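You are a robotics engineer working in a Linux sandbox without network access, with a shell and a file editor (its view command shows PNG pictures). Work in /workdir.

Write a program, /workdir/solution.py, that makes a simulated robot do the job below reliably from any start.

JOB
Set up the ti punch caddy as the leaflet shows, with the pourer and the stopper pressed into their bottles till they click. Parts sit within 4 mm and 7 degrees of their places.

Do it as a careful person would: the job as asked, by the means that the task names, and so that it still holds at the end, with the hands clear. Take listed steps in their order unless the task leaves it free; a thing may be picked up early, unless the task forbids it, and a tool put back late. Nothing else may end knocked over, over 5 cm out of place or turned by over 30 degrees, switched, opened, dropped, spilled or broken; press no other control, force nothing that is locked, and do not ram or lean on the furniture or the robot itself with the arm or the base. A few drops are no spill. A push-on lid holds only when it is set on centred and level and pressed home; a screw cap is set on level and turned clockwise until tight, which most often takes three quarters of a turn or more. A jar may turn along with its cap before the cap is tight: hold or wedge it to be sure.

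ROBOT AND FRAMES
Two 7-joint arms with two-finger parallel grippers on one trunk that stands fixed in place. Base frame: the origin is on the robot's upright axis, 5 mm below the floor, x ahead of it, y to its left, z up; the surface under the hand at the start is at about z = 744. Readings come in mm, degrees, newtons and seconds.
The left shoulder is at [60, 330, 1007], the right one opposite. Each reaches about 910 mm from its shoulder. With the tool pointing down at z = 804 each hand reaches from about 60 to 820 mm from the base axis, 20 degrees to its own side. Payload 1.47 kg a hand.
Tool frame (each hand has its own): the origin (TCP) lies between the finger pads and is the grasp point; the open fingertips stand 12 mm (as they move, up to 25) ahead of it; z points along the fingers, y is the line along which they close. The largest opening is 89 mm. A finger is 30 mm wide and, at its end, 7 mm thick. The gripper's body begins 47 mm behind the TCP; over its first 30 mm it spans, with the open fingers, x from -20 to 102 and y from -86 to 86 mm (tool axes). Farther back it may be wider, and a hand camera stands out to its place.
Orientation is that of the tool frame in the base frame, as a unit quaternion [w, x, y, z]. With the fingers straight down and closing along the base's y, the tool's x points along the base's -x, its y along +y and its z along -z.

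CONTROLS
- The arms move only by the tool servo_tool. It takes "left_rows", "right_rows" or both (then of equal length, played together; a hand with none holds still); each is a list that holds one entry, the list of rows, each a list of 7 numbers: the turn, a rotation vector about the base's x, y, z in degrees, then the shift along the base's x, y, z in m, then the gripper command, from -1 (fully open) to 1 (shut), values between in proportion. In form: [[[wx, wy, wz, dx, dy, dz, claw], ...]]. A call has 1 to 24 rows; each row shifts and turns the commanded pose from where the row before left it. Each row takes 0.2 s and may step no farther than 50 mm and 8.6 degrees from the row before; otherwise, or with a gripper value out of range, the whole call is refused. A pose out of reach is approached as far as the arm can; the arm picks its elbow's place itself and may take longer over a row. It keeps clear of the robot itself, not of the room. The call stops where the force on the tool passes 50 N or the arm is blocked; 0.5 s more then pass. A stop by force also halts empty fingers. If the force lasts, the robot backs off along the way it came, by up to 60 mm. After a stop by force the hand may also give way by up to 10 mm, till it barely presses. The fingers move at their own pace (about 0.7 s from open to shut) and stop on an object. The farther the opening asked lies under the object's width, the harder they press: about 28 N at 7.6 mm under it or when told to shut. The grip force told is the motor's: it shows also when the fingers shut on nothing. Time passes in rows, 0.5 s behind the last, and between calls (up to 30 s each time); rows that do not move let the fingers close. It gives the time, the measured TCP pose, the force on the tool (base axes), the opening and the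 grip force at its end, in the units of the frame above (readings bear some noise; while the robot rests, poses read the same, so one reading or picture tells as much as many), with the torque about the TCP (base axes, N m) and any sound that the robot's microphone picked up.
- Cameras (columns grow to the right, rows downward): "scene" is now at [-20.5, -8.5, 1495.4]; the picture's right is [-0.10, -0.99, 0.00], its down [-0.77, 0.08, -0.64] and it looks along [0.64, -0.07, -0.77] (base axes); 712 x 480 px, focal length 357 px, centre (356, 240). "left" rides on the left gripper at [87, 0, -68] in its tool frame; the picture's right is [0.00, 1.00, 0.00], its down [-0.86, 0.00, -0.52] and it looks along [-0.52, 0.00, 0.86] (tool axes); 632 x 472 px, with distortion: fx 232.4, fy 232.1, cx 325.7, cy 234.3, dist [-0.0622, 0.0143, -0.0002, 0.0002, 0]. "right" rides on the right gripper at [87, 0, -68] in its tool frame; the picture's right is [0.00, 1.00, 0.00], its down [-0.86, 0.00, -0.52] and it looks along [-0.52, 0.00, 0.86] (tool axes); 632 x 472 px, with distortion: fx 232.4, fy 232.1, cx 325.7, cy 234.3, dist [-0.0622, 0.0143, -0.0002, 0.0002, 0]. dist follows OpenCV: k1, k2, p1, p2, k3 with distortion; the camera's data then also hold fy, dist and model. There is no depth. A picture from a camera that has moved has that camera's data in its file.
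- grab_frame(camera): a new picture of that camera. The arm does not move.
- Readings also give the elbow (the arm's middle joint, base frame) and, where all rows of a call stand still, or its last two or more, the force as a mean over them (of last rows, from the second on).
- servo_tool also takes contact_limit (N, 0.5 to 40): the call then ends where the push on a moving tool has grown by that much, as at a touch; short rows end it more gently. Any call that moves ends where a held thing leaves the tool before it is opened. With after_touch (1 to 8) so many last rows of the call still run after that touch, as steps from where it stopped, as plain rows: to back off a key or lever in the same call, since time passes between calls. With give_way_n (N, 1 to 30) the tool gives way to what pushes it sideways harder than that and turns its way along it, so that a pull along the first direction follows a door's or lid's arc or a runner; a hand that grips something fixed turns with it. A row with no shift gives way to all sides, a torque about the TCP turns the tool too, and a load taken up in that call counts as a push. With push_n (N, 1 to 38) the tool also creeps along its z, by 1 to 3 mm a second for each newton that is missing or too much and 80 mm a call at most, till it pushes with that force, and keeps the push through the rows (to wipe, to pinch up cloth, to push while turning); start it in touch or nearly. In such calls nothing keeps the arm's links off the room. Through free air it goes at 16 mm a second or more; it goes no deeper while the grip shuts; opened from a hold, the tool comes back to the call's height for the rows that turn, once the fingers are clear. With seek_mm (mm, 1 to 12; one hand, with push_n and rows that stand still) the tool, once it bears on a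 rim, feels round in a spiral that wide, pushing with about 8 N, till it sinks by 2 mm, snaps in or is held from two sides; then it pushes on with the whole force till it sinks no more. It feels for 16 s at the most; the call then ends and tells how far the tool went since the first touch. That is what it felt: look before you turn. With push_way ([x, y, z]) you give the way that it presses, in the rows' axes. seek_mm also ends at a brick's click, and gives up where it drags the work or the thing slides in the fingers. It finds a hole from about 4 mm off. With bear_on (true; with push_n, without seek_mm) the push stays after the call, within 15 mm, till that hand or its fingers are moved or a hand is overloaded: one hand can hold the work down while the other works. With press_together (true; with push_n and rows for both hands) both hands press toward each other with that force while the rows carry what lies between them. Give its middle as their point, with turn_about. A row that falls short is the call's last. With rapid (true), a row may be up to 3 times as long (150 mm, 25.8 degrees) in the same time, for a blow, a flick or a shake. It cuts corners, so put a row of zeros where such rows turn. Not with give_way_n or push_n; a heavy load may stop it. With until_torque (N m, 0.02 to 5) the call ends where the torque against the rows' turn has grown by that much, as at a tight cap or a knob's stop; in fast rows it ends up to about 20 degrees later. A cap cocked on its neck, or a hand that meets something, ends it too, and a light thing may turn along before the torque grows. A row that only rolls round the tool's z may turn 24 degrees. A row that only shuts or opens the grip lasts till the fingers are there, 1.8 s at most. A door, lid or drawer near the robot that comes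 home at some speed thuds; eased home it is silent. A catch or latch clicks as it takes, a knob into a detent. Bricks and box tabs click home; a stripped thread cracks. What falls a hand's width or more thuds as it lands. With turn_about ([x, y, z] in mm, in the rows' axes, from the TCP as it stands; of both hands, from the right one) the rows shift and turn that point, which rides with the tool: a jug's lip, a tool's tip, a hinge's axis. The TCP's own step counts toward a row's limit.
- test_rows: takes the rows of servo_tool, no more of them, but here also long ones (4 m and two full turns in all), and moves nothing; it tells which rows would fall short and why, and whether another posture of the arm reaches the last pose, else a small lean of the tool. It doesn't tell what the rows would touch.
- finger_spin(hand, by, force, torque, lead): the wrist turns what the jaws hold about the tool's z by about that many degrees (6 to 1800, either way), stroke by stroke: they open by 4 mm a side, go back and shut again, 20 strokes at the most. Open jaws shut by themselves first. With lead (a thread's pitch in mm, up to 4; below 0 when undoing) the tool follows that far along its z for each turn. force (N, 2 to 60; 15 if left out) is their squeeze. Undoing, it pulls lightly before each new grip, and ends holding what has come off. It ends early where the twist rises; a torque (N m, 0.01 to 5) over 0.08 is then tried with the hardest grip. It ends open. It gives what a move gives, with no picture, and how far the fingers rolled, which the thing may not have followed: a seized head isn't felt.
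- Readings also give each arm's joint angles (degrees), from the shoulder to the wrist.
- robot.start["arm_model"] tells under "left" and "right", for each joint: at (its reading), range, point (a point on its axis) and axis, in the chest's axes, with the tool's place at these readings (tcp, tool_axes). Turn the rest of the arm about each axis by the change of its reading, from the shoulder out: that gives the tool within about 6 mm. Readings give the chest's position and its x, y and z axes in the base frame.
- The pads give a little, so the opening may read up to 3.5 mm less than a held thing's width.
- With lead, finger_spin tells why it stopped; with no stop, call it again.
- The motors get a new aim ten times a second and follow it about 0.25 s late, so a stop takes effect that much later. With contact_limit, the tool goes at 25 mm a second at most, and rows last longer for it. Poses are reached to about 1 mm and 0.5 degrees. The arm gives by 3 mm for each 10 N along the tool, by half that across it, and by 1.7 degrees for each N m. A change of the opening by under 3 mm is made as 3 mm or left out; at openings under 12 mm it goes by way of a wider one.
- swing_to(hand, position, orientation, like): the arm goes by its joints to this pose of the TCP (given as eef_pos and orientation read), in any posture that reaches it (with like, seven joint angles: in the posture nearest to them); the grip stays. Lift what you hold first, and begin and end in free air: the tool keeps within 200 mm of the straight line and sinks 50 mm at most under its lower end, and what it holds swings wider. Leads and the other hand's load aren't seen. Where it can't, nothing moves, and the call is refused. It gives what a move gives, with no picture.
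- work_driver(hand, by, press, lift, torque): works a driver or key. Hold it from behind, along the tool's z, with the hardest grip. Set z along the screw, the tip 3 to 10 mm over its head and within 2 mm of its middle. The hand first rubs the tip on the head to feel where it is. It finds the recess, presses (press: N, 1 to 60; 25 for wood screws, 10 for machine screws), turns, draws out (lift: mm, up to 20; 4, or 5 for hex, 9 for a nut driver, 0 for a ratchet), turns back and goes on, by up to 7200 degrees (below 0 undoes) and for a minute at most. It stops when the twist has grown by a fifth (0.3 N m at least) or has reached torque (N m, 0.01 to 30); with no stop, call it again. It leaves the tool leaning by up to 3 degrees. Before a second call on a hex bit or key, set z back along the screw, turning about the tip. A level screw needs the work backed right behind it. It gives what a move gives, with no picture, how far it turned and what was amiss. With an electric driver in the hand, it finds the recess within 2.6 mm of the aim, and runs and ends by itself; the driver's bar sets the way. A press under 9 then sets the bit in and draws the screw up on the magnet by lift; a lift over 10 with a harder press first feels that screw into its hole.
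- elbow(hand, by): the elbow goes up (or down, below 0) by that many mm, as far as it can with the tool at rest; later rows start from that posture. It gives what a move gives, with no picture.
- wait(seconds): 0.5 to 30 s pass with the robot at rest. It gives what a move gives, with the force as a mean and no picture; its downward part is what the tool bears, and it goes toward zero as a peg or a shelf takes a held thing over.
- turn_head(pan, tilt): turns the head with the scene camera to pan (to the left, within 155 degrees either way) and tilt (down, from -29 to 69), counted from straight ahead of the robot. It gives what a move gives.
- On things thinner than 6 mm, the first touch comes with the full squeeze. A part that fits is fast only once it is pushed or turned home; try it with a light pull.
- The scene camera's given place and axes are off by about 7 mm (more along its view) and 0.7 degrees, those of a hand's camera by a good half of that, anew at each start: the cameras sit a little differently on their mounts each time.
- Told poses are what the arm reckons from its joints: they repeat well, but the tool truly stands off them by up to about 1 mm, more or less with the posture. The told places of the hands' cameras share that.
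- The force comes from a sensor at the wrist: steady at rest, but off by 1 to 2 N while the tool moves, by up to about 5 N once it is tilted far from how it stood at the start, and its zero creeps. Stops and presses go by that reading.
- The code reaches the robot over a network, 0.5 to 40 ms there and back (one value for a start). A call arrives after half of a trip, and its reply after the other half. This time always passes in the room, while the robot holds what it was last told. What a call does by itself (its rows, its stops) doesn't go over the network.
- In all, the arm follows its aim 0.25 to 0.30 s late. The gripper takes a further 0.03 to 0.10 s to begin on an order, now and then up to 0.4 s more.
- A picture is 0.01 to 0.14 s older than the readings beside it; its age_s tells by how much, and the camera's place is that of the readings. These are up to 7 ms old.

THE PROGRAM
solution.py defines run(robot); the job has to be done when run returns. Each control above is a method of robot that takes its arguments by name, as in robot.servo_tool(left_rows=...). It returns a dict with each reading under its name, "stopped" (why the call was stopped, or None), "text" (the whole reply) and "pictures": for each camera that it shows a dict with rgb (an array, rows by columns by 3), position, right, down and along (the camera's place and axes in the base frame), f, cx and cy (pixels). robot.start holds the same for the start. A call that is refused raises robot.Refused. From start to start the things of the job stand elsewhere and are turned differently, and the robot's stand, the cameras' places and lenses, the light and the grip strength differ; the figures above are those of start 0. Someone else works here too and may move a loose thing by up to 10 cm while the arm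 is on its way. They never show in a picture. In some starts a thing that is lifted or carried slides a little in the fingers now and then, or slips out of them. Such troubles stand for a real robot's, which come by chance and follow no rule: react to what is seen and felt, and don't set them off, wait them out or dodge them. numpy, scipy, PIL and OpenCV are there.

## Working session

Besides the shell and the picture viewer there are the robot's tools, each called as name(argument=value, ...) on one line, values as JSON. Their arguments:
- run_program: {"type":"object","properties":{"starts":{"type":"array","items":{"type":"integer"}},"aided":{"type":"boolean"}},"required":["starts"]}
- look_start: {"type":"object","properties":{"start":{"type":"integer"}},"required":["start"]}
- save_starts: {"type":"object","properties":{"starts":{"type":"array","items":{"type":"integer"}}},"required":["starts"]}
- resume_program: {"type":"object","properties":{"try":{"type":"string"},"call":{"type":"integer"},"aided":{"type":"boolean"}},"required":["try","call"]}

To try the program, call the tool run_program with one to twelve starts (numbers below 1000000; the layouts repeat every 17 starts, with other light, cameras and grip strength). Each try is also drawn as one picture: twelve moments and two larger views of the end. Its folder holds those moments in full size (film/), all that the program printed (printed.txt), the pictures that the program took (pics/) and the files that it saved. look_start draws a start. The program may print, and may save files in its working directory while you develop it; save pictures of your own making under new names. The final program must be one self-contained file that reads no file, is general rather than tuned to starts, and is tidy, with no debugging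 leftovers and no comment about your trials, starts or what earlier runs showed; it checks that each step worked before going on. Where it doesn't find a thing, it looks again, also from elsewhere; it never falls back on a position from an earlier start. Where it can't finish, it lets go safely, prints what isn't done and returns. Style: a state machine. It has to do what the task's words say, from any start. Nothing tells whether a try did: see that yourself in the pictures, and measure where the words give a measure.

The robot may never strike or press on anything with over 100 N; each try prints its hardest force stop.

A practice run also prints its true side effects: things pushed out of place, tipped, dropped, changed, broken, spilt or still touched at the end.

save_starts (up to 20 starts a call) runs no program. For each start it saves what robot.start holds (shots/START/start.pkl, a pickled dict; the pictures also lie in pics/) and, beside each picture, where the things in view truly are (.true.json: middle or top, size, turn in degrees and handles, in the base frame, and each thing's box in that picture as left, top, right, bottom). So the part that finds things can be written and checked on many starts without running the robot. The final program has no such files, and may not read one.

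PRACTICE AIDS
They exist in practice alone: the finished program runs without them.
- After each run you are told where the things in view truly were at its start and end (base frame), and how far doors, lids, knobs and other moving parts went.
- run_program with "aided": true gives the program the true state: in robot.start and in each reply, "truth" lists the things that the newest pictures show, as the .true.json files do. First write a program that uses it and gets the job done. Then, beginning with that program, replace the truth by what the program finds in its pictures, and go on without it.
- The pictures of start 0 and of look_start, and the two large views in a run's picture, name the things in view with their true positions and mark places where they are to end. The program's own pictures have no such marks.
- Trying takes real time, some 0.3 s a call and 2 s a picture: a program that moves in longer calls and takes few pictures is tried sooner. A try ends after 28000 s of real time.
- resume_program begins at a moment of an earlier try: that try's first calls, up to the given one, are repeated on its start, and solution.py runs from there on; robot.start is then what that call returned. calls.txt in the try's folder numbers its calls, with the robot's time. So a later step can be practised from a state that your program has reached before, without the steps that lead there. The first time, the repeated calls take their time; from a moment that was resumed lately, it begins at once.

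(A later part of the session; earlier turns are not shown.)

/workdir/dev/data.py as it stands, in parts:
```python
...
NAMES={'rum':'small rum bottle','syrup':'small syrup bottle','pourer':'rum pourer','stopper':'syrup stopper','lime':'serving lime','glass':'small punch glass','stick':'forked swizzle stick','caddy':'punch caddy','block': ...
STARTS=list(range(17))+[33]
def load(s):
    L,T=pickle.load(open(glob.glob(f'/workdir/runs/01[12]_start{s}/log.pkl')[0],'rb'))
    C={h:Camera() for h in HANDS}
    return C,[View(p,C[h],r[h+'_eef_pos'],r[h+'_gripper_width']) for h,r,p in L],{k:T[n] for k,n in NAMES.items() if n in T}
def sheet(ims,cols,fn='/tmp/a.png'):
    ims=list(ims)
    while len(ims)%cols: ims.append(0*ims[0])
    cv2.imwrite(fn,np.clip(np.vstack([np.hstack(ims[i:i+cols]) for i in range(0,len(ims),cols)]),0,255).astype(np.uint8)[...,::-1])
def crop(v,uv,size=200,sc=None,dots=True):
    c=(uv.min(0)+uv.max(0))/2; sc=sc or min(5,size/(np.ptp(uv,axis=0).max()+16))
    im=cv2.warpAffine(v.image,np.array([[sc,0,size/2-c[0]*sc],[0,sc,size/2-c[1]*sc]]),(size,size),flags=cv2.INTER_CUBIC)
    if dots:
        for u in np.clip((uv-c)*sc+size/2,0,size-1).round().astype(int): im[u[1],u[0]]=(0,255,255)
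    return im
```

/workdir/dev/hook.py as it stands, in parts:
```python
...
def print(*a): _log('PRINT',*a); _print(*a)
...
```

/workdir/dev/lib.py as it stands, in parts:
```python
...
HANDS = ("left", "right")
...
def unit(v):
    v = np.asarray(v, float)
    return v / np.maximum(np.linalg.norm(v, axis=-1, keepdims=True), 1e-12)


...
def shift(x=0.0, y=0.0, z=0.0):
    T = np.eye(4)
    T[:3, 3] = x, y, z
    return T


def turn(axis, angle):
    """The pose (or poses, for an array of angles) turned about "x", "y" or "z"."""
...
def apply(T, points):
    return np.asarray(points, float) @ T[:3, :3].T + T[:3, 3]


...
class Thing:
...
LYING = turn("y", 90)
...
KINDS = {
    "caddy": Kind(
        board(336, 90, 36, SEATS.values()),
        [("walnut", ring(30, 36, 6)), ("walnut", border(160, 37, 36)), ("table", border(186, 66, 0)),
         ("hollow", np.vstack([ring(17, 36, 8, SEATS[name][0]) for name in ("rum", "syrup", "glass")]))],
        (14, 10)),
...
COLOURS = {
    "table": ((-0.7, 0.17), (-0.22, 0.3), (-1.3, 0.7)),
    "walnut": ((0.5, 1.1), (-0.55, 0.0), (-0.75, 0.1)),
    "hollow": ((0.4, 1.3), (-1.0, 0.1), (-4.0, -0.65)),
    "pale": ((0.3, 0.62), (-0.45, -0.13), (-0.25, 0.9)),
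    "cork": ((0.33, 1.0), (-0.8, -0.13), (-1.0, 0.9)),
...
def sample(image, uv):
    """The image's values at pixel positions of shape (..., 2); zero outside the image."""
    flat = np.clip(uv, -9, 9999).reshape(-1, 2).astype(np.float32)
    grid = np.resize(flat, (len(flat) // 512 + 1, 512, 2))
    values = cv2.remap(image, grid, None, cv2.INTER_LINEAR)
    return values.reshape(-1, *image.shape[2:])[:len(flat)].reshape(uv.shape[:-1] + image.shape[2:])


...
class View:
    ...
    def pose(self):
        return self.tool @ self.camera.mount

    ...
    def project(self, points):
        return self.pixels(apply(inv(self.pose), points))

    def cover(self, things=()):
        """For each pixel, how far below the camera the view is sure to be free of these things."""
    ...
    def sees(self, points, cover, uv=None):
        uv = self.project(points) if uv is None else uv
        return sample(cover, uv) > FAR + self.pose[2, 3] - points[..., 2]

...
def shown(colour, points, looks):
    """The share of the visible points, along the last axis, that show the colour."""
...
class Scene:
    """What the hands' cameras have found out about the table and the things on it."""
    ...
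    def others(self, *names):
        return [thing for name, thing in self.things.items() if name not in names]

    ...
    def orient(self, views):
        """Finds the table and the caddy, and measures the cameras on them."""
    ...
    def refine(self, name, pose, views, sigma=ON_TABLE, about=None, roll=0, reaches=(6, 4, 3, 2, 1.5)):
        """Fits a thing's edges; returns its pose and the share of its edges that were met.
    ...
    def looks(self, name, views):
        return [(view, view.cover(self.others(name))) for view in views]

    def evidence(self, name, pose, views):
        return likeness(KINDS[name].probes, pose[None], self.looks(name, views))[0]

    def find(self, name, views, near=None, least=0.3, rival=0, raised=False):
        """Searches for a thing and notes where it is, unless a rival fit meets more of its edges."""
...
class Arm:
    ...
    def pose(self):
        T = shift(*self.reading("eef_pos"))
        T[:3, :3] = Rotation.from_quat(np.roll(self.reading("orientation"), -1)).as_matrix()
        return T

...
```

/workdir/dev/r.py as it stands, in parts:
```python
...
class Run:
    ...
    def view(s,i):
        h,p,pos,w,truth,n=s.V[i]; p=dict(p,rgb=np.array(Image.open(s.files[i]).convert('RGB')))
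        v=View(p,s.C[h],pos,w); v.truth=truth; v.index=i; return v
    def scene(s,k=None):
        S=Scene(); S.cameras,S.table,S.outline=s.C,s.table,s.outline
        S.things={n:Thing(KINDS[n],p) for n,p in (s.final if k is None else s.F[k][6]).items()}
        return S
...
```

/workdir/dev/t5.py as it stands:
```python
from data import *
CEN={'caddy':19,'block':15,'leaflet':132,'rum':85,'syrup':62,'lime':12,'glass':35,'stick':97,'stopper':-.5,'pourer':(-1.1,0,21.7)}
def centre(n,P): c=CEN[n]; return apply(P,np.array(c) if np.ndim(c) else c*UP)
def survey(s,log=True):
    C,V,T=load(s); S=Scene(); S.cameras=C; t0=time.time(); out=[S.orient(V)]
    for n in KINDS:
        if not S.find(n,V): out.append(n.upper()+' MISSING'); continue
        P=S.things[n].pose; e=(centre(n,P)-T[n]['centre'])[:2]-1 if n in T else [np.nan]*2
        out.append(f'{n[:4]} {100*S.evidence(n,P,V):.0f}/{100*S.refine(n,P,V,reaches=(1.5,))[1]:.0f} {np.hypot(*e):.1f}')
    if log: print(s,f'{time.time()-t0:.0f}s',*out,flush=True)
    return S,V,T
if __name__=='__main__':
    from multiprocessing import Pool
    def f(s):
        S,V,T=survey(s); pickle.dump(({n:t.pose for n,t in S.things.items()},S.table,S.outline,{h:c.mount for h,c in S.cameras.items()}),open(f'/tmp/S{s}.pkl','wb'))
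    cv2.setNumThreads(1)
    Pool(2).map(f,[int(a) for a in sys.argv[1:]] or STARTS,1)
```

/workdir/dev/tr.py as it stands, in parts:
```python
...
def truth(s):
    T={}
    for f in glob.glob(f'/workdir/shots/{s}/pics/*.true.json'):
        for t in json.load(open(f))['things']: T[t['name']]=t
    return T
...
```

```bash
cd /workdir/dev && cat > sv.py <<'E'
from r import *
from t5 import centre
TAGS=[str(s) for s in STARTS]+[d.split('/')[-2] for d in sorted(glob.glob('/workdir/runs/*/log.pkl')) if int(d.split('/')[-2][:3])>=33]
def get(tag,n=8):
    if '_' not in tag: return load(int(tag))
    R=Run(tag); V=[R.view(i) for i in range(n)]; T={}
    for v in V: T.update({k:v.truth[x] for k,x in NAMES.items() if x in v.truth})
    for c in R.C.values(): c.mount=c.told
    return R.C,V,T
def known(tag):
    C,V,T=get(tag); P,tb,ol,M=pickle.load(open(f'/tmp/K{tag}.pkl','rb')); S=Scene(); S.cameras=C; S.table=tb; S.outline=ol
    for h in HANDS: C[h].mount=M[h]
    S.things={n:Thing(KINDS[n],p) for n,p in P.items()}
    return S,V,T
def survey(tag):
    C,V,T=get(tag); S=Scene(); S.cameras=C; t0=time.time(); out=[S.orient(V)]
    for n in KINDS:
        if not S.find(n,V): out.append(n.upper()+' MISSING'); continue
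        P=S.things[n].pose; e=(centre(n,P)-T[n]['centre'])[:2]-1 if n in T else [np.nan]*2
        out.append(f'{n[:3]} {100*S.evidence(n,P,V):.0f}/{100*S.refine(n,P,V,reaches=(1.5,))[1]:.0f}'+(f' ERR{np.hypot(*e):.0f}' if np.hypot(*e)>(4 if n!='leaflet' else 30) else ''))
    print(tag[-3:],f'{time.time()-t0:.0f}s',*out,flush=True)
    return S,V,T
def f(tag):
    S,V,T=survey(tag)
    if 'syrup' not in S.things: S.things['syrup']=Thing(KINDS['syrup'],S.refine('syrup',shift(*T['syrup']['centre'][:2],S.table),V)[0])
    pickle.dump(({n:t.pose for n,t in S.things.items()},S.table,S.outline,{h:c.mount for h,c in S.cameras.items()}),open(f'/tmp/K{tag}.pkl','wb'))
if __name__=='__main__':
    from multiprocessing import Pool
    cv2.setNumThreads(1)
    Pool(2).map(f,[t for t in TAGS if len(sys.argv)<2 or any(t==a or t.endswith('start'+a) or t.startswith(a+'_') for a in sys.argv[1:])],1)
E
OMP_NUM_THREADS=1 python sv.py
```

```text
1 9s True cad 77/93 lea 92/97 blo 99/100 rum 52/94 syr 75/83 lim 99/100 sto 85/87 pou 85/83 sti 91/84 gla 75/85
0 10s True cad 72/88 lea 94/80 blo 97/96 rum 77/87 syr 72/81 lim 99/99 sto 84/85 pou 83/84 sti 94/87 gla 78/82
2 9s True cad 78/91 lea 90/96 blo 86/100 rum 80/89 syr 68/83 lim 99/100 sto 71/83 pou 82/71 sti 89/88 gla 85/85
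3 10s True cad 77/91 lea 96/87 blo 98/99 rum 77/87 syr 45/83 lim 99/96 sto 88/75 pou 85/82 sti 93/78 gla 72/62
4 9s True cad 76/92 lea 93/86 blo 99/100 rum 64/83 syr 72/79 lim 99/100 sto 82/85 pou 85/84 sti 90/90 gla 73/78
5 9s True cad 74/94 lea 93/89 blo 99/100 rum 74/90 syr 62/82 lim 99/100 sto 83/83 pou 87/73 sti 93/92 gla 83/86
6 9s True cad 72/92 lea 96/86 blo 99/100 rum 68/88 syr 52/82 lim 99/99 sto 91/83 pou 84/81 sti 93/89 gla 82/84
7 9s True cad 74/85 lea 93/81 blo 98/96 rum 84/78 syr 56/71 lim 97/93 sto 84/72 pou 85/80 sti 91/88 gla 79/79
8 10s True cad 75/93 lea 94/96 blo 98/100 rum 75/90 syr 53/80 lim 99/100 sto 87/84 pou 85/71 sti 93/89 gla 74/84
9 9s True cad 74/87 lea 95/89 blo 98/98 rum 76/84 syr 54/78 lim 99/100 sto 78/74 pou 86/67 sti 91/88 gla 79/69
10 10s True cad 72/89 lea 96/83 blo 97/100 rum 60/89 syr 63/65 lim 98/98 sto 80/80 pou 83/94 sti 93/83 gla 77/73
11 9s True cad 75/93 lea 93/95 blo 94/99 rum 77/91 syr 68/84 lim 99/100 sto 84/78 pou 88/73 sti 93/86 gla 78/74
12 9s True cad 75/92 lea 91/92 blo 84/100 rum 78/90 syr 76/81 lim 99/100 sto 79/90 pou 82/76 sti 95/85 gla 75/80
13 9s True cad 76/91 lea 92/88 blo 99/100 rum 71/91 syr 56/73 lim 100/99 sto 81/87 pou 81/71 sti 93/86 gla 79/76
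14 9s True cad 75/90 lea 95/85 blo 99/100 rum 71/86 syr 50/76 lim 98/98 sto 92/84 pou 85/87 sti 93/83 gla 72/68
15 9s True cad 77/92 lea 95/90 blo 97/100 rum 70/88 syr 59/72 lim 99/100 sto 93/82 pou 82/78 sti 92/85 gla 79/78
16 9s True cad 75/88 lea 92/80 blo 97/97 rum 74/81 syr 63/73 lim 97/99 sto 82/78 pou 80/75 sti 93/81 gla 81/75
33 9s True cad 73/89 lea 92/72 blo 98/100 rum 76/88 syr 65/77 lim 97/99 sto 84/82 pou 80/81 sti 94/86 gla 83/80
103 8s True cad 79/91 lea 96/85 blo 97/100 rum 77/89 SYRUP MISSING lim 98/99 sto 80/88 pou 79/73 sti 92/86 gla 82/81
102 10s True cad 77/90 lea 93/97 blo 97/97 rum 79/89 syr 69/78 lim 99/100 sto 85/84 pou 86/91 sti 95/86 gla 80/78
104 10s True cad 78/90 lea 87/94 blo 65/100 rum 61/77 syr 63/81 lim 99/99 sto 78/81 pou 84/72 sti 90/86 gla 79/78
105 10s True cad 77/90 lea 96/89 blo 98/99 rum 66/84 syr 43/75 lim 99/94 sto 82/77 pou 84/79 sti 92/76 gla 67/65
106 10s True cad 77/93 lea 92/96 blo 98/100 rum 70/86 syr 73/82 lim 100/100 sto 79/87 pou 86/85 sti 90/91 gla 77/77
108 10s True cad 72/93 lea 95/90 blo 98/100 rum 74/88 syr 55/80 lim 98/100 sto 88/86 pou 85/89 sti 91/93 gla 79/80
110 10s True cad 74/94 lea 79/89 blo 73/100 rum 71/90 syr 58/74 lim 98/99 sto 77/83 pou 85/72 sti 89/89 gla 74/84
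111 10s True cad 78/94 lea 96/99 blo 99/100 rum 67/90 syr 53/87 lim 98/99 sto 82/88 pou 87/74 sti 93/93 gla 79/83
115 9s True cad 76/91 lea 94/85 blo 99/100 rum 69/91 syr 54/78 lim 100/100 sto 83/86 pou 81/73 sti 95/89 gla 79/82
116 10s True cad 75/92 lea 94/91 blo 99/100 rum 78/90 syr 53/83 lim 98/100 sto 95/82 pou 86/83 sti 93/87 gla 77/76
```

```bash
cd /workdir/dev && cat > s2.py <<'E'
from sv import *
rows={}
for tag in TAGS:
    S,V,T=known(tag)
    for n in ('rum','syrup','block'):
        P=S.things[n].pose
        for v,c in S.looks(n,V):
            for j,(col,p) in enumerate(KINDS[n].probes[:3 if n!='block' else 1]):
                W=apply(P,p); ok=v.sees(W,c)
                if ok.mean()>.7:
                    t=np.median(sample(np.dstack(v.tones),v.project(W[ok])),axis=0); d=unit(v.pose[:3,3]-W.mean(0))
                    rows.setdefault((n,col),[]).append([np.degrees(np.arcsin(d[2])),*t,shown(col,W[None],[(v,c)])[0]])
for k,r in rows.items():
    r=np.array(r); print(k,COLOURS.get(k[1]))
    for lo,hi in ((0,45),(45,60),(60,70),(70,91)):
        q=r[(r[:,0]>=lo)&(r[:,0]<hi)]
        if len(q): print('  ',lo,len(q),*np.percentile(q[:,1:4],(2,20,80,98),axis=0).T,q[:,4].mean().round(2))
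E
OMP_NUM_THREADS=1 python s2.py
```

```text
('rum', 'amber') ((0.42, 0.8), (-1.5, -0.45), (-0.1, 0.7))
   0 66 [0.48 0.54 0.58 0.6 ] [-0.86 -0.73 -0.62 -0.5 ] [0.21 0.26 0.31 0.33] 0.79
   45 41 [0.44 0.56 0.59 0.6 ] [-0.78 -0.67 -0.52 -0.42] [0.21 0.26 0.31 0.32] 0.67
   60 17 [0.51 0.53 0.58 0.59] [-0.67 -0.61 -0.45 -0.34] [0.17 0.2  0.3  0.33] 0.46
   70 24 [0.42 0.52 0.56 0.59] [-0.51 -0.46 -0.26 -0.16] [0.15 0.19 0.27 0.29] 0.32
('rum', 'foil') ((0.15, 0.65), (-1.3, -0.55), (-1.0, -0.3))
   0 56 [0.29 0.42 0.59 0.66] [-1.06 -0.97 -0.85 -0.8 ] [-0.79 -0.68 -0.5  -0.4 ] 0.9
   45 43 [0.24 0.32 0.53 0.69] [-1.13 -0.93 -0.75 -0.49] [-0.76 -0.66 -0.49 -0.31] 0.74
   60 15 [0.16 0.23 0.46 0.55] [-0.53 -0.3  -0.15 -0.07] [-0.37 -0.32  0.03  0.2 ] 0.2
   70 22 [0.3  0.39 0.58 0.62] [-0.96 -0.69 -0.24 -0.08] [0.11 0.29 0.57 0.74] 0.0
('rum', 'not table') None
   0 52 [0.39 0.48 0.54 0.62] [-0.46 -0.32 -0.09  0.05] [-0.99 -0.88 -0.64 -0.3 ] 1.0
   45 39 [0.4  0.44 0.54 0.61] [-0.39 -0.19  0.01  0.09] [-0.66 -0.6  -0.38 -0.19] 1.0
   60 15 [0.35 0.43 0.5  0.52] [-0.21 -0.16 -0.01  0.09] [-0.33 -0.23 -0.07  0.08] 0.98
   70 20 [0.33 0.43 0.58 0.62] [-1.05 -0.86 -0.2  -0.06] [-0.06  0.14  0.52  0.67] 1.0
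('syrup', 'ruby') ((0.7, 1.2), (-0.7, 0.1), (-0.85, -0.2))
   0 45 [0.74 0.77 0.88 0.92] [-0.47 -0.38 -0.2  -0.1 ] [-0.7  -0.61 -0.5  -0.44] 0.78
   45 59 [0.6  0.73 0.82 0.84] [-0.34 -0.26 -0.11  0.02] [-0.64 -0.56 -0.42 -0.25] 0.66
   60 31 [0.35 0.55 0.69 0.72] [-0.22 -0.08  0.    0.1 ] [-0.46 -0.42 -0.26  0.19] 0.21
   70 24 [0.26 0.31 0.62 0.7 ] [-0.13 -0.06  0.06  0.14] [-0.38 -0.28  0.57  0.71] 0.13
('syrup', 'foil') ((0.15, 0.65), (-1.3, -0.55), (-1.0, -0.3))
   0 46 [0.2  0.32 0.51 0.56] [-0.99 -0.91 -0.8  -0.74] [-0.69 -0.64 -0.52 -0.41] 0.86
   45 59 [0.1  0.19 0.41 0.56] [-0.86 -0.79 -0.23 -0.1 ] [-0.75 -0.64 -0.35 -0.17] 0.49
   60 24 [0.18 0.24 0.44 0.72] [-0.24 -0.1   0.05  0.14] [-0.57 -0.42 -0.09  0.21] 0.04
   70 22 [0.22 0.26 1.05 1.12] [-1.03 -0.68  0.06  0.13] [-0.95 -0.71  0.67  0.83] 0.0
('syrup', 'not table') None
   0 48 [0.29 0.35 0.43 0.5 ] [-0.3  -0.2  -0.01  0.09] [-0.96 -0.83 -0.68 -0.61] 0.98
   45 56 [0.28 0.37 0.47 0.56] [-0.24 -0.13  0.07  0.22] [-0.87 -0.76 -0.55 -0.32] 1.0
   60 19 [0.4  0.45 0.53 0.62] [-0.12 -0.04  0.12  0.21] [-0.61 -0.53 -0.3  -0.21] 1.0
   70 20 [0.24 0.36 1.06 1.14] [-1.19 -0.67  0.02  0.12] [-0.95 -0.74  0.57  0.75] 1.0
('block', 'pale') ((0.3, 0.62), (-0.45, -0.13), (-0.25, 0.9))
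   0 31 [0.25 0.36 0.47 0.49] [-0.31 -0.3  -0.23 -0.18] [0.36 0.39 0.43 0.47] 0.91
   45 53 [0.25 0.42 0.49 0.52] [-0.3  -0.28 -0.25 -0.16] [0.38 0.42 0.46 0.5 ] 0.94
   60 39 [0.34 0.43 0.5  0.53] [-0.29 -0.27 -0.22 -0.18] [0.36 0.44 0.49 0.5 ] 0.98
   70 37 [0.36 0.47 0.5  0.52] [-0.29 -0.26 -0.23 -0.19] [0.4  0.44 0.49 0.52] 0.98
```

```bash
cd /workdir/dev && cat ../src/30_shapes* | sed -n 1,135p; cat > s3.py <<'E'
from r import *
R=Run('025_start10'); S=R.scene(); V=[R.view(i) for i in range(10,28)]
P=shift(461,27,S.table+26)@turn('z',-128)@LYING@shift(z=-85)
ims=[]
for v in V:
    pts=apply(P,KINDS['rum'].shape.cloud); ok=v.sees(pts,v.cover(S.others('rum')))
    if ok.mean()>0.5: ims.append(crop(v,v.project(pts),250,dots=False))
sheet(ims[:10],5)
E
python s3.py
```

```text
# ------------------------------------------------------------------ shapes

def box(x, y, z):
    """A solid for gap(): centre, half sizes, and the rounding of its upright edges."""
    limits = np.sort([x, y, z])
    return np.r_[limits.mean(1), np.ptp(limits, axis=1) / 2, 0]


def cylinder(radius, z):
    return np.r_[box((-radius, radius), (-radius, radius), z)[:6], radius]


def corners(solid):
    if solid[6]:
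        return np.vstack([ring(solid[6], solid[2] + s * solid[5], 12) for s in (-1, 1)])
    return solid[:3] + solid[3:6] * np.array(list(itertools.product((-1, 1), repeat=3)))


def gap(solids, points):
    """Distance from each point to each solid; negative inside."""
    d = np.abs(points[:, None] - solids[:, :3]) - solids[:, 3:6]
    x, y, z = d[..., 0] + solids[:, 6], d[..., 1] + solids[:, 6], d[..., 2]

    def outside(a, b):
        return np.hypot(np.maximum(a, 0), np.maximum(b, 0)) + np.minimum(np.maximum(a, b), 0)

    return outside(outside(x, y) - solids[:, 6], z)


def straight_edge(a, b, count):
    return np.c_[line(a, b, count, 0.08), np.tile(unit(np.subtract(b, a)), (count, 1))]


def round_edge(radius, z, count, x=0.0):
    return np.c_[ring(radius, z, count, x), np.cross(UP, ring(1, 0, count))]


def spokes(axis, count):
    u = unit(np.cross([0.1, 1, 0], axis))
    return ring(1, 0, count)[:, :2] @ [u, np.cross(axis, u)]


class Cone:
    """A round piece from a to b, each a point or a height on the z axis; weight is that of its flanks in a fit."""

    def __init__(self, a, b, radius_a, radius_b=None, weight=1):
        self.weight = weight
        self.a, self.b = (np.array(p, float) if np.ndim(p) else p * UP for p in (a, b))
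        self.radii = radius_a, radius_a if radius_b is None else radius_b
        self.length, self.axis = np.linalg.norm(self.b - self.a), unit(self.b - self.a)
        self.spokes = spokes(self.axis, 24 if radius_a > 5 else 8)
        self.hull = np.vstack([self.section(0), self.section(1)])

    def section(self, t):
        return self.a + t * (self.b - self.a) + np.interp(t, (0, 1), self.radii) * self.spokes

    def surface(self):
        pitch, skip = (12, 1) if self.radii[0] > 15 else (5, 2)
        steps = np.linspace(0, 1, 2 + int(self.length / pitch))
        return np.vstack([self.section(t)[::skip] for t in steps])

    def edges(self, eye):
        """Both end rims, and the two flanks as they are seen from the eye."""
        (ra, rb), height = self.radii, dot(eye - self.a, self.axis)
        toward = eye - self.a - height * self.axis
        c = (ra + (rb - ra) * height / self.length) / (np.linalg.norm(toward) + 1e-9)
        found = [np.c_[self.hull, np.tile(np.cross(self.axis, self.spokes), (2, 1))]]
        for side in (-1, 1) if abs(c) < 1 else ():
            out = c * unit(toward) + side * np.sqrt(1 - c * c) * np.cross(self.axis, unit(toward))
            found.append(straight_edge(self.a + ra * out, self.b + rb * out,
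                                       int(2 * self.weight * self.length ** 0.6)))
        return np.vstack(found)


class Dome(Cone):
    """Half an ellipsoid on its flat side."""

    def __init__(self, radius, height):
        super().__init__(0, height, radius)
        self.scale = np.array([radius, radius, height])
        self.hull = np.vstack([ring(np.cos(a), np.sin(a), 24) for a in np.linspace(0, 1.4, 7)]) * self.scale

    def surface(self):
        return self.hull

    def edges(self, eye):
        eye = eye / self.scale
        around = spokes(unit(eye), 48)
        points = (eye / dot(eye, eye) + np.sqrt(abs(1 - 1 / dot(eye, eye))) * around) * self.scale
        outline = np.c_[points, unit(np.cross(eye, around) * self.scale)]
        return np.vstack([outline[points[:, 2] > 0], round_edge(self.scale[0], 0, 48)])


class Slab:
    """A board `length` long in x, with its top face from a to b (each y, z)."""

    def __init__(self, length, a, b, depth, pitch):
        self.top = np.array([(-length / 2, *a), (length / 2, *a), (length / 2, *b), (-length / 2, *b)])
        self.hull = np.vstack([self.top, self.top - depth * UP])
        self.depth, self.pitch = depth, pitch

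    def sides(self):
        for a, b in zip(self.top, np.roll(self.top, -1, axis=0)):
            yield a, b, 2 + int(np.linalg.norm(b - a) / self.pitch)

    def surface(self):
        (a, b, n), (_, c, m), _, _ = self.sides()
        face = line(a, b, n // 2)[:, None] + line(0 * b, c - b, m // 2)
        rim = np.vstack([line(*side) for side in self.sides()])
        drops = np.linspace(0, self.depth, round(1.2 + self.depth / 12))
        return np.vstack([face.reshape(-1, 3)] + [rim - drop * UP for drop in drops])

    def edges(self, eye):
        return np.vstack([straight_edge(*side) for side in self.sides()])


class Shape:
    """A thing made of convex pieces, true to `slack` mm, with further edges marked on it and perhaps one colour."""

    def __init__(self, pieces, marks=(), colour=None, slack=0.5):
        self.pieces, self.marks, self.colour, self.slack = pieces, list(marks), colour, slack

    @cached_property
    def cloud(self):
        return np.vstack([piece.surface() for piece in self.pieces])

    @cached_property
    def solids(self):
        return np.array([box(*zip(p.hull.min(0), p.hull.max(0))) if p.b[:2].any()
                         else cylinder(max(p.radii), (p.a[2], p.b[2])) for p in self.pieces])

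    def edges(self, eye):
        """Rows of point and direction: the marks, and the outline as seen from the eye."""
        along = unit(-eye)
        right = unit(np.cross(along, [0.3, 0.5, 0.8]))
```

View /tmp/a.png

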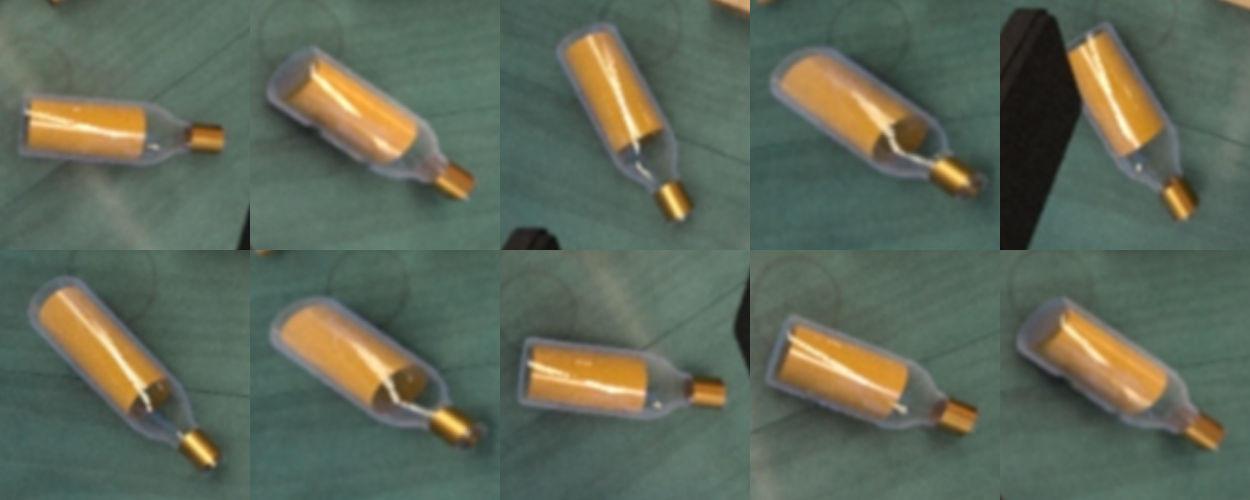

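```bash
cd /workdir && cat src/60_plan*; sed -n 135,190p src/30_shapes*
```

```text
# ---------------------------------------------------------------- planning

HIGH = 1110         # the height from which the hands look over the table
PARK = (420, 380, 0, 35)
STANDOFF = 55       # the hand comes and goes this far along its fingers
HOVER = 27          # a carried part starts and ends this far above what it rests in
SAG = 18            # by which it may slide down in the fingers on its way
PLAY = 8            # the least by which the jaws open wider than what they take
LINK_SOLIDS = {2: np.array([cylinder(55, (-200, 0)), box((0, 105), (-80, 80), (-55, 55))]),
               4: np.array([cylinder(48, (-340, -120)), box((-45, 45), (-75, 75), (-120, 45))]),
               5: np.array([box((-116, 44), (-50, 50), (-53, 72))])}
HAND_MARGINS = np.array([1.8] * 4 + [5] * 9)


def clearance(frame, solids, cloud, table):
    """How far each solid, fixed in the frame, stays from the cloud and the table (up to 45 mm)."""
    centre, half, rounding = solids[:, :3], solids[:, 3:6], solids[:, 6]
    local = (cloud - frame[:3, 3]) @ frame[:3, :3]
    near = ((local > (centre - half).min(0) - 45) & (local < (centre + half).max(0) + 45)).all(1)
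    up = np.abs(frame[2, :3])
    lowest = apply(frame, centre)[:, 2] - half @ up + rounding * (up[0] + up[1] - np.hypot(*up[:2]))
    return np.minimum(gap(solids, local[near]).min(0, initial=45), lowest - table)


def backed(T, distance=STANDOFF):
    return T @ shift(z=-distance)


def spun(pose, angle):
    """The pose turned about the upright through its origin."""
    return nudged(pose, np.r_[0, 0, 0, 0, 0, angle])


def righting(part, pose, target):
    """Poses that turn a part about the middle of its seat, till it stands like the target."""
    way, pivot = difference(pose, target) * (0, 0, 0, 1, 1, 1), shift(z=part.depth / 2)
    return [nudged(pose @ pivot, step) @ inv(pivot)
            for step in line(0 * way, way, 3 + int(np.linalg.norm(way) / 5))]


@dataclass
class Transfer:
    """One way to take a part and set it down elsewhere."""
    cost: float
    name: str
    arm: "Arm"
    grasp: np.ndarray               # the tool's pose in the part's frame
    width: float
    source: np.ndarray
    target: np.ndarray = None
    sequels: tuple = ()             # transfers that could take the part on from a resting place
    posture: np.ndarray = None      # from which the hand goes in


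class Space:
    """The free room around the things, for one arm."""

    def __init__(self, scene, arm, without=()):
        self.arm, self.kin, self.table = arm, arm.kinematics, scene.table
        clouds = [apply(thing.pose, thing.kind.shape.cloud) for thing in scene.others(*without)]
        self.cloud = np.vstack(clouds + [arm.other.parked_cloud])

    def hand_room(self, T, width):
        return (clearance(T, gripper(width), self.cloud, self.table) - HAND_MARGINS).min()

    def opening(self, T, width):
        """How wide the jaws may open around a part."""
        return width + next((play for play in (2 * PLAY, 1.5 * PLAY)
                             if self.hand_room(shift(z=2) @ T, width + play) > 0.5), PLAY)

    def arm_room(self, q):
        F = self.kin.frames(q)
        links = [clearance(F[k], solids, self.cloud, self.table - 8).min() for k, solids in LINK_SOLIDS.items()]
        return min(min(links) - 12, F[4, 0, 3] - 150)

    def room(self, q, width, load=None):
        """The room left at a posture; load is the carried shape and its pose in the tool frame."""
        T = self.kin.tool(q)
        rooms = [self.hand_room(T, width), self.arm_room(q)]
        for sag in (0, SAG) if load else ():
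            pose = shift(z=-sag) @ T @ load[1]
            rooms.append(clearance(pose, load[0].solids, self.cloud, self.table - sag).min())
        return min(rooms)

    def posture(self, poses, near=None):
        """A free posture at the first pose from which the tool can go on through the others."""
        Q, awkward = self.kin.postures(poses[min(1, len(poses) - 1)])
        if near is not None:
            awkward = awkward + np.abs(Q - near).max(1) / 100
        for q in Q[np.argsort(awkward)[:40:8]]:
            chain = [q]
            for T in poses:
                q = self.kin.settle(q, T)
                if q is None or np.abs(q - chain[-1]).max() > 45 or self.arm_room(q) < 0:
                    break
                chain.append(q)
            else:
                return chain[1]
        return None

    def passable(self, a, b, width, load, need, most_lean):
        """Whether a swing by the joints from a to b is short, straight and free enough."""
        if np.abs(b - a).max() > 100:
            return False
        ends = self.kin.tool(np.array([a, b]))[:, :3, 3]
        count = 3 + int(np.linalg.norm(ends[1] - ends[0]) / 15 + np.abs(b - a).max() / 6)
        Q = line(a, b, count)
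        T, straight = self.kin.tool(Q), line(*ends, count)
        stray, sag = (140, 45) if ends[:, 2].min() > HIGH - 30 else (60, 25)
        if np.abs(T[:, :3, 3] - straight).max() > stray or T[:, 2, 3].min() < ends[:, 2].min() - sag:
            return False
        if load and lean(T @ load[1]).max() > most_lean:
            return False
        return all(self.room(q, width, load) >= need(p) for q, p in zip(Q, T[:, :3, 3]))

    def route(self, start, goal, width, load=None, margin=None):
        """Postures to swing through from start to goal, as low as keeps the margin; or None."""
        ends = self.kin.tool(np.array([start, goal]))
        rooms = np.array([self.room(q, width, load) for q in (start, goal)])
        most_lean = lean(ends @ load[1]).max() + 10 if load else 180
        margin = margin or (16 if load else 30)
        if rooms[1] < -1:
            return None

        def need(position):
            away = np.linalg.norm(ends[:, :3, 3] - position, axis=1)
            return min(margin, (rooms - 3 + 0.15 * np.maximum(away - 40, 0)).min())

        low, high = np.sort(ends[:, 2, 3])
        heights = [low] + [high + rise for rise in (0, 40, 90, 150, 220, 300, 380)]
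        for height, pull in itertools.product(heights, (0, 0.6, 1.3)):
            legs = [self.rise(q, height, pull) for q in (start, goal)]
            middle = None not in legs and self.cross(legs[0][-1], legs[1][-1], load, most_lean < 25)
            if not middle:
                continue
            stops, path = legs[0][1:] + middle + legs[1][-2::-1], [start]
            while stops:
                reach = next((k for k in reversed(range(len(stops)))
                              if self.passable(path[-1], stops[k], width, load, need, most_lean)), None)
                if reach is None:
                    break
                path, stops = path + [stops[reach]], stops[reach + 1:]
            else:
                return path[1:]
        return None

    def visitable(self, posture, width):
        """Whether the arm has a way to the posture, and from there back to where it parks."""
        return bool(self.route(self.arm.joints, posture, width, margin=10)
                    and self.route(posture, self.arm.parked, width, margin=10))

    def rise(self, q, height, pull):
        """Postures that take the tool up to a height, drawing it toward the shoulder by `pull`."""
        T, chain = self.kin.tool(q), [q]
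        way = UP + pull * unit((self.kin.shoulder - T[:3, 3]) * (1, 1, 0))
        climb = max(height - T[2, 3], 0)
        for distance in np.linspace(0, climb, int(climb / 80 + 1.95))[1:]:
            chain.append(self.kin.settle(chain[-1], shift(*way * distance) @ T))
            if chain[-1] is None:
                return None
        return chain

    def cross(self, a, b, load, upright):
        """Postures from a to b that keep the TCP on a straight line, and a load upright if asked."""
        ends, chain = self.kin.tool(np.array([a, b]))[:, :3, 3], []
        count = 3 + int(np.abs(b - a).max() / 30)
        for q, position in list(zip(line(a, b, count), line(*ends, count)))[1:-1]:
            T = self.kin.tool(q)
            axis = (T @ load[1])[:3, 2] if upright else UP
            tilt = unit(np.cross(axis, UP)) * np.degrees(np.arccos(np.clip(axis[2], -1, 1)))
            fixed = self.kin.settle(q, nudged(T, np.r_[position - T[:3, 3], tilt]))
            chain.append(q if fixed is None else fixed)
        return chain + [b]


class Planner:
    """Finds the next transfer that brings a part to its seat, or nearer to it."""

    def __init__(self, scene, arms, name, spurned=(), without=()):
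        self.scene, self.name, self.part, self.spurned = scene, name, PARTS[name], spurned
        self.pose, self.kind = scene.things[name].pose, KINDS[name]
        self.spaces = {arm: Space(scene, arm, [name, *without]) for arm in arms}
        self.known = {}

    def holds(self, pose):
        """Each way to hold the part as it rests at that pose: cost, grasp and width."""
        local = pose[0, :3] if abs(pose[2, 2]) > 0.8 else -pose[2, :3]
        spins = turn("z", heading(local) + np.arange(0, 360, 15))
        seated = self.scene.seated(self.name, pose)
        for tilt, height, from_tip, from_side in seated and self.part.twists or self.part.holds:
            for side in (1, -1) if tilt else (1,):
                grasps = (spins @ shift(z=height) @ pointing(0, side * tilt)
                          @ shift(side * (15 - from_side), 0, from_tip - fingertip(self.part.width)))
                for grasp, (_, roll, rise) in zip(grasps, (pose @ grasps)[:, 2, :3]):
                    if rise < 0.1 and abs(roll) < 0.3 and self.fits(grasp, self.part.width):
                        yield 1.5 * (1 + rise) + 10 * abs(roll), grasp, self.part.width

    def pinches(self):
        pads = (8, 0), (6, 8), (6, -8), (3.5, 0), (4, 11.5), (4, -11.5), (2.5, 12.5)
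        for (height, width, skew), flip, tilt, (from_tip, aside) in itertools.product(
                self.part.pinches, (0, 180), (*range(-30, 46, 15), 54, 58, 62), pads):
            for azimuth in {heading(self.pose[:, 2]) + flip + side * skew for side in (1, -1)}:
                grasp = (inv(self.pose) @ shift(*apply(self.pose, height * UP)) @ pointing(azimuth, tilt)
                         @ shift(aside, 0, from_tip - fingertip(width)))
                if self.fits(grasp, width):
                    yield 3 - from_tip / 4 + abs(aside) / 12 + bool(skew % 90), grasp, width

    def fits(self, grasp, width):
        return (clearance(grasp, gripper(width + PLAY), self.kind.shape.cloud, -FAR) > HAND_MARGINS).all()

    def access(self, arm, T, width):
        """The cost of having that hand at T; infinite where it cannot be."""
        key = arm, width, (T[:3] * (40, 40, 40, 1) + 0.37).astype(int).tobytes()
            space, self.known[key] = self.spaces[arm], np.inf
            near = np.linalg.norm(backed(T, 247)[:3, 3] - arm.kinematics.shoulder) < 730
            if near and space.hand_room(T, width + PLAY) > 0:
                cramped = max(8 - space.hand_room(shift(z=8) @ T, width + 2 * PLAY), 0) / 4
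                Q, awkward = arm.kinematics.postures(T)
                free = (awkward[k] for k in np.argsort(awkward)[:40:8] if space.arm_room(Q[k]) > 0)
                self.known[key] = next(free, np.inf) + cramped

    def takes(self, pose, grips):
        """The grips that a hand can get on the part at that pose, cheapest first."""
        return cheapest(Transfer(cost + self.access(arm, pose @ grasp, width), self.name, arm, grasp, width, pose)
                        for (cost, grasp, width), arm in itertools.product(grips, self.spaces))

    def first_takes(self, rough):
        takes = self.takes(self.pose, [*self.holds(self.pose),
                                       *(self.pinches() if rough and abs(self.pose[2, 2]) < 0.5 else ())])
        for take, T in itertools.product(takes, self.spurned):
            take.cost += 2 * (np.abs(difference(T, self.pose @ take.grasp)).max() < 12)
        return cheapest(takes)

    def transfers(self, takes, targets):
        """Each take with each target, given with the cost of what is left to do from there."""
        return cheapest(replace(t, target=target, cost=t.cost + rest + self.access(t.arm, target @ t.grasp, t.width))
                        for t in takes for target, rest in targets)

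    def resting_places(self):
        """Poses on bare stretches of the table where the part can wait for another grip."""
        rests = [rest for rest in self.kind.rests if abs(lean(rest) - lean(self.kind.rests[0])) < 9]
        rest = self.kind.resting(max(rests, key=lambda rest: dot(rest[2, :3], self.pose[2, :3])))
        spots = grid(((400, 760), (-400, 400)), 20)
        room = np.minimum(self.scene.room(spots, self.name), self.scene.inset(spots) - 30)
        room -= np.linalg.norm(apply(rest, self.kind.shape.cloud)[:, :2], axis=1).max()
        merit = np.minimum(room, 70) - 0.12 * np.linalg.norm(spots - (520, 0), axis=1)
        places = []
        while len(places) < 8 * 24 and (room > 15).any():
            spot = spots[np.where(room > 15, merit, -np.inf).argmax()]
            room[np.linalg.norm(spots - spot, axis=1) < 130] = 0
            places += list(shift(*spot, self.scene.table) @ turn("z", np.arange(0, 360, 15)) @ rest)
        return places

    def detours(self, takes, stops, goals):
        """Transfers to those of the stops from which a second transfer reaches a goal."""
        holds, found = list(self.holds(stops[0])) if stops else [], []
        seconds = [self.transfers(self.takes(stop, holds)[:60], goals) for stop in stops]
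        for sequels in sorted(filter(None, seconds), key=lambda ranked: ranked[0].cost):
            rest = sequels[0].cost + 3
            if len(found) < 40 or takes[0].cost + rest < found[0].cost:
                firsts = self.transfers(takes[:60], [(sequels[0].source, rest)])[:3]
                found = cheapest(found + [replace(first, sequels=sequels[:20:5]) for first in firsts])
        return found

    def proven(self, transfer):
        """Whether the arm has a way through the whole transfer."""
        space, grasp, width = self.spaces[transfer.arm], transfer.grasp, transfer.width
        take, leave = transfer.source @ grasp, transfer.target @ grasp
        if any(space.hand_room(backed(T, d), width + PLAY) < 0 for T in (take, leave) for d in (18, 36, STANDOFF)):
            return False
        if self.scene.seated(self.name):
            turning = [pose @ grasp for pose in righting(self.part, self.pose, transfer.target)]
            transfer.posture = space.posture([backed(take), *turning, backed(leave)])
            return (transfer.posture is not None and all(space.hand_room(T, width + 5) > 0 for T in turning)
                    and space.visitable(transfer.posture, width + 2 * PLAY))
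        lifted, above = (self.scene.hover(self.name, pose) @ grasp for pose in (transfer.source, transfer.target))
        transfer.posture = space.posture([backed(take), take, lifted])
        start = None if transfer.posture is None else space.kin.settle(transfer.posture, lifted)
        goal, load = space.posture([above, leave, backed(leave)], start), (self.kind.shape, inv(grasp))
        return (all(q is not None and space.room(q, width, load) > 0 for q in (start, goal))
                and space.route(start, goal, width, load) is not None
                and space.visitable(transfer.posture, width + 2 * PLAY)
                and (not transfer.sequels or any(map(self.proven, transfer.sequels))))

    def first_proven(self, ranked):
        return next(filter(self.proven, ranked[:15] + ranked[15::1 + len(ranked) // 25]), None)

    def toward_seat(self):
        seat, period = self.scene.seat(self.name), self.part.period or 15
        seated = self.scene.seated(self.name)
        worst = max(abs(self.scene.misturn(self.name)) - 20, 0) if seated else 180
        offs = {angle: abs(wrap(angle, period)) for angle in range(0, 360, 18 if period % 15 else 15)}
        goals = [(spun(seat, angle), off and 2 + off / 30) for angle, off in offs.items() if off <= worst]
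        direct = self.transfers(self.first_takes(rough=False), goals)
        best = self.first_proven([t for t in direct if t.cost < 9 or seated])
        takes = [] if best or seated else self.first_takes(rough=True)
        if takes:
            best = self.first_proven(cheapest(direct + self.detours(takes, self.resting_places(), goals)))
        return best

    def aside(self):
        """A transfer that takes the part out of another's way."""
        places = [(T, 0) for T in self.resting_places() if np.linalg.norm(T[:2, 3] - self.pose[:2, 3]) > 120]
        return self.first_proven(self.transfers(self.first_takes(rough=True)[:30], places))


def cheapest(transfers):
    return sorted((t for t in transfers if np.isfinite(t.cost)), key=lambda t: t.cost)


def plan(scene, arms, name, spurned):
    """The next transfer for the part; where it is hemmed in, one for the loose part in its way."""
    transfer = Planner(scene, arms, name, spurned).toward_seat()
    for other in PARTS:
        if transfer is None and other != name and not scene.seated(other):
            if Planner(scene, arms, name, without=[other]).toward_seat():
                transfer = Planner(scene, arms, other, spurned).aside()
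    return transfer


def viewpoint(scene, arms, busy, name, views):
    """An arm and a posture from which a seated part shows from a new side."""
    pose, options = scene.things[name].pose, []
    height, distance, elevation, bearings, _ = SIGHTS[name]
    middle = apply(pose, height * UP)
    for bearing, scale, arm, swerve, tilt in itertools.product(
            AROUND, (1, 1.5), arms, range(-75, 76, 25), range(0, 81, 20)):
        way = apply(turn("z", heading(pose[:, 0]) + bearing) @ turn("y", -elevation), (1, 0, 0))
        eye = middle + scale * distance * way
        T = pointing(heading(eye - arm.kinematics.shoulder) + swerve, tilt)
        camera = T @ scene.cameras[arm.hand].mount
        T[:3, 3] = eye - camera[:3, 3]
        x, y, z = -way @ camera[:3, :3]
        if abs(x) < 0.7 * z and -0.5 * z < y < 0.05 * z:
            Q, awkward = arm.kinematics.postures(T)
            known = max(dot(way, unit(view.pose[:3, 3] - middle)) for view in views)
            cost = ((awkward + np.abs(Q - arm.joints).max(1) / 60).min(initial=np.inf) + 2 * (arm is not busy)
                    + 200 * max(known - 0.75, 0) ** 2 + np.abs(wrap(np.subtract(bearings, bearing))).min() / 8
                    + 10 * scale)
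            options.append((cost, arm, T, eye))
    spaces = {arm: Space(scene, arm) for arm in arms}
    screens = {arm: cKDTree(Space(scene, arm, [name, PARTS[name].base]).cloud) for arm in arms}
    for _, arm, T, eye in sorted(options, key=lambda option: option[0]):
        space = spaces[arm]
        if (screens[arm].query(line(middle, eye, 20))[0].min() > 18
                and min(space.hand_room(T, width) for width in (0, arm.width)) > 14):
            posture = space.posture([T], arm.joints)
            if posture is not None and space.visitable(posture, arm.width):
                return arm, posture
    raise Trouble(f"no camera gets a view of the {name}")


def pressing(scene, arms, name):
    """How to press a plug with the fingertips: arm, posture, the tool's pose at the touch, opening."""
    part, pose, options = PARTS[name], scene.things[name].pose, []
    cloud = KINDS[name].shape.cloud
    spout = apply(pose, cloud[cloud[:, 2] > part.cap + 3])
    opening = 12 if len(spout) else 0
    for arm, azimuth, tilt in itertools.product(arms, range(0, 360, 15), (0, 15, 30, 45, 60, 75)):
        T = (shift(*apply(pose, part.cap * UP)) @ pointing(heading(pose[:, 0]) + azimuth, tilt)
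             @ shift(12 * bool(tilt), 0, -fingertip(opening)))
        if all(clearance(backed(T, d), gripper(opening), spout, -FAR).min() > 1.5 for d in (0, 15, 30)):
            lever = np.linalg.norm((T[:3, 3] - arm.kinematics.shoulder)[:2])
            options.append((arm.kinematics.postures(T)[1].min(initial=np.inf) + tilt / 15 + lever / 25, arm, T))
    for _, arm, T in sorted(options, key=lambda option: option[0]):
        space = Space(scene, arm, [name, part.base])
        if all(space.hand_room(backed(T, d), opening) > 4 for d in (0, 30, 60)):
            posture = space.posture([backed(T, 60), T])
            if posture is not None and Space(scene, arm).visitable(posture, opening):
                return arm, posture, T, opening
    raise Trouble(f"no hand can press the {name}")


        right = unit(np.cross(along, [0.3, 0.5, 0.8]))
        axes = np.c_[right, np.cross(along, right), along]

        def flat(points):
            p = (points - eye) @ axes
            return (p[:, :2] * np.linalg.norm(eye) / np.maximum(p[:, 2:], 1)).astype(np.float32)

        hulls = [cv2.convexHull(flat(piece.hull)) for piece in self.pieces]
        found = list(self.marks)
        for piece, hull in zip(self.pieces, hulls):
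            back = ((piece.hull - eye) @ along).max() + 1
            found = [mark[[depth < back or cv2.pointPolygonTest(hull, p, False) < 0 for depth, p in
                           zip((mark[:, :3] - eye) @ along, flat(mark[:, :3]).tolist())]] for mark in found]
        for piece, own in zip(self.pieces, hulls):
            edge = piece.edges(eye)
            found.append(edge[[all(cv2.pointPolygonTest(hull, p, True) < (0.05 if hull is own else 0.2)
                                   for hull in hulls) or isinstance(piece, Slab)
                               for p in flat(edge[:, :3]).tolist()]])
        return np.vstack(found)


def fingertip(width):
    """How far the fingertips stand ahead of the TCP at that opening."""
    return np.interp(width, (15, 25, 40, 50, 60, 70, 80, 89),
                     (24.5, 24.4, 23.6, 22.4, 20.7, 18.3, 15.2, 11.7))


@lru_cache(64)
def gripper(width):
    """The hand's solids in the tool frame; the first four are the fingers."""
    tip, y = fingertip(width), width / 2
    steps = ((15.5, y, y + 7, 0, 15), (15.5, y, y + 14, 15, 48), (18, y + 3, y + 24, 42, 62),
             (16, 14, 54 + 0.36 * width, 60, 95))
    solids = [box((-x, x), (s * inner, s * outer), (tip - back, tip - front))
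              for x, inner, outer, front, back in steps for s in (-1, 1)]
    return np.array(solids + [
        box((-24, 27), (-54, 54), (-80, -47)), box((-38, 38), (-54, 54), (-175, -80)),
        box((-55, -30), (-18, 18), (-118, -80)), box((68, 108), (-22, 22), (-104, -61)),
        box((35, 90), (-20, 20), (-128, -92))])


def finger_edges(width):
    """The edges of the hand that its own camera sees."""
    tip, edges = fingertip(width), [straight_edge((27.1, -20, -47), (27.1, 20, -47), 14)]
    for s in (-1, 1):
        y = s * (width / 2 + 0.1)
        outer = s * (width / 2 + 7.05)
        edges += [straight_edge((-9, y, tip), (9, y, tip), 10),
                  straight_edge((-14.9, y, tip - 9), (-14.9, y, tip - 37), 14),
                  straight_edge((15.7, y + 3 * s, tip - 1.3), (15.7, y + 6 * s, tip - 1.3), 4),
                  straight_edge((15.7, outer, tip - 3), (15.7, outer, tip - 15), 8)]
    return Shape([], edges)
```

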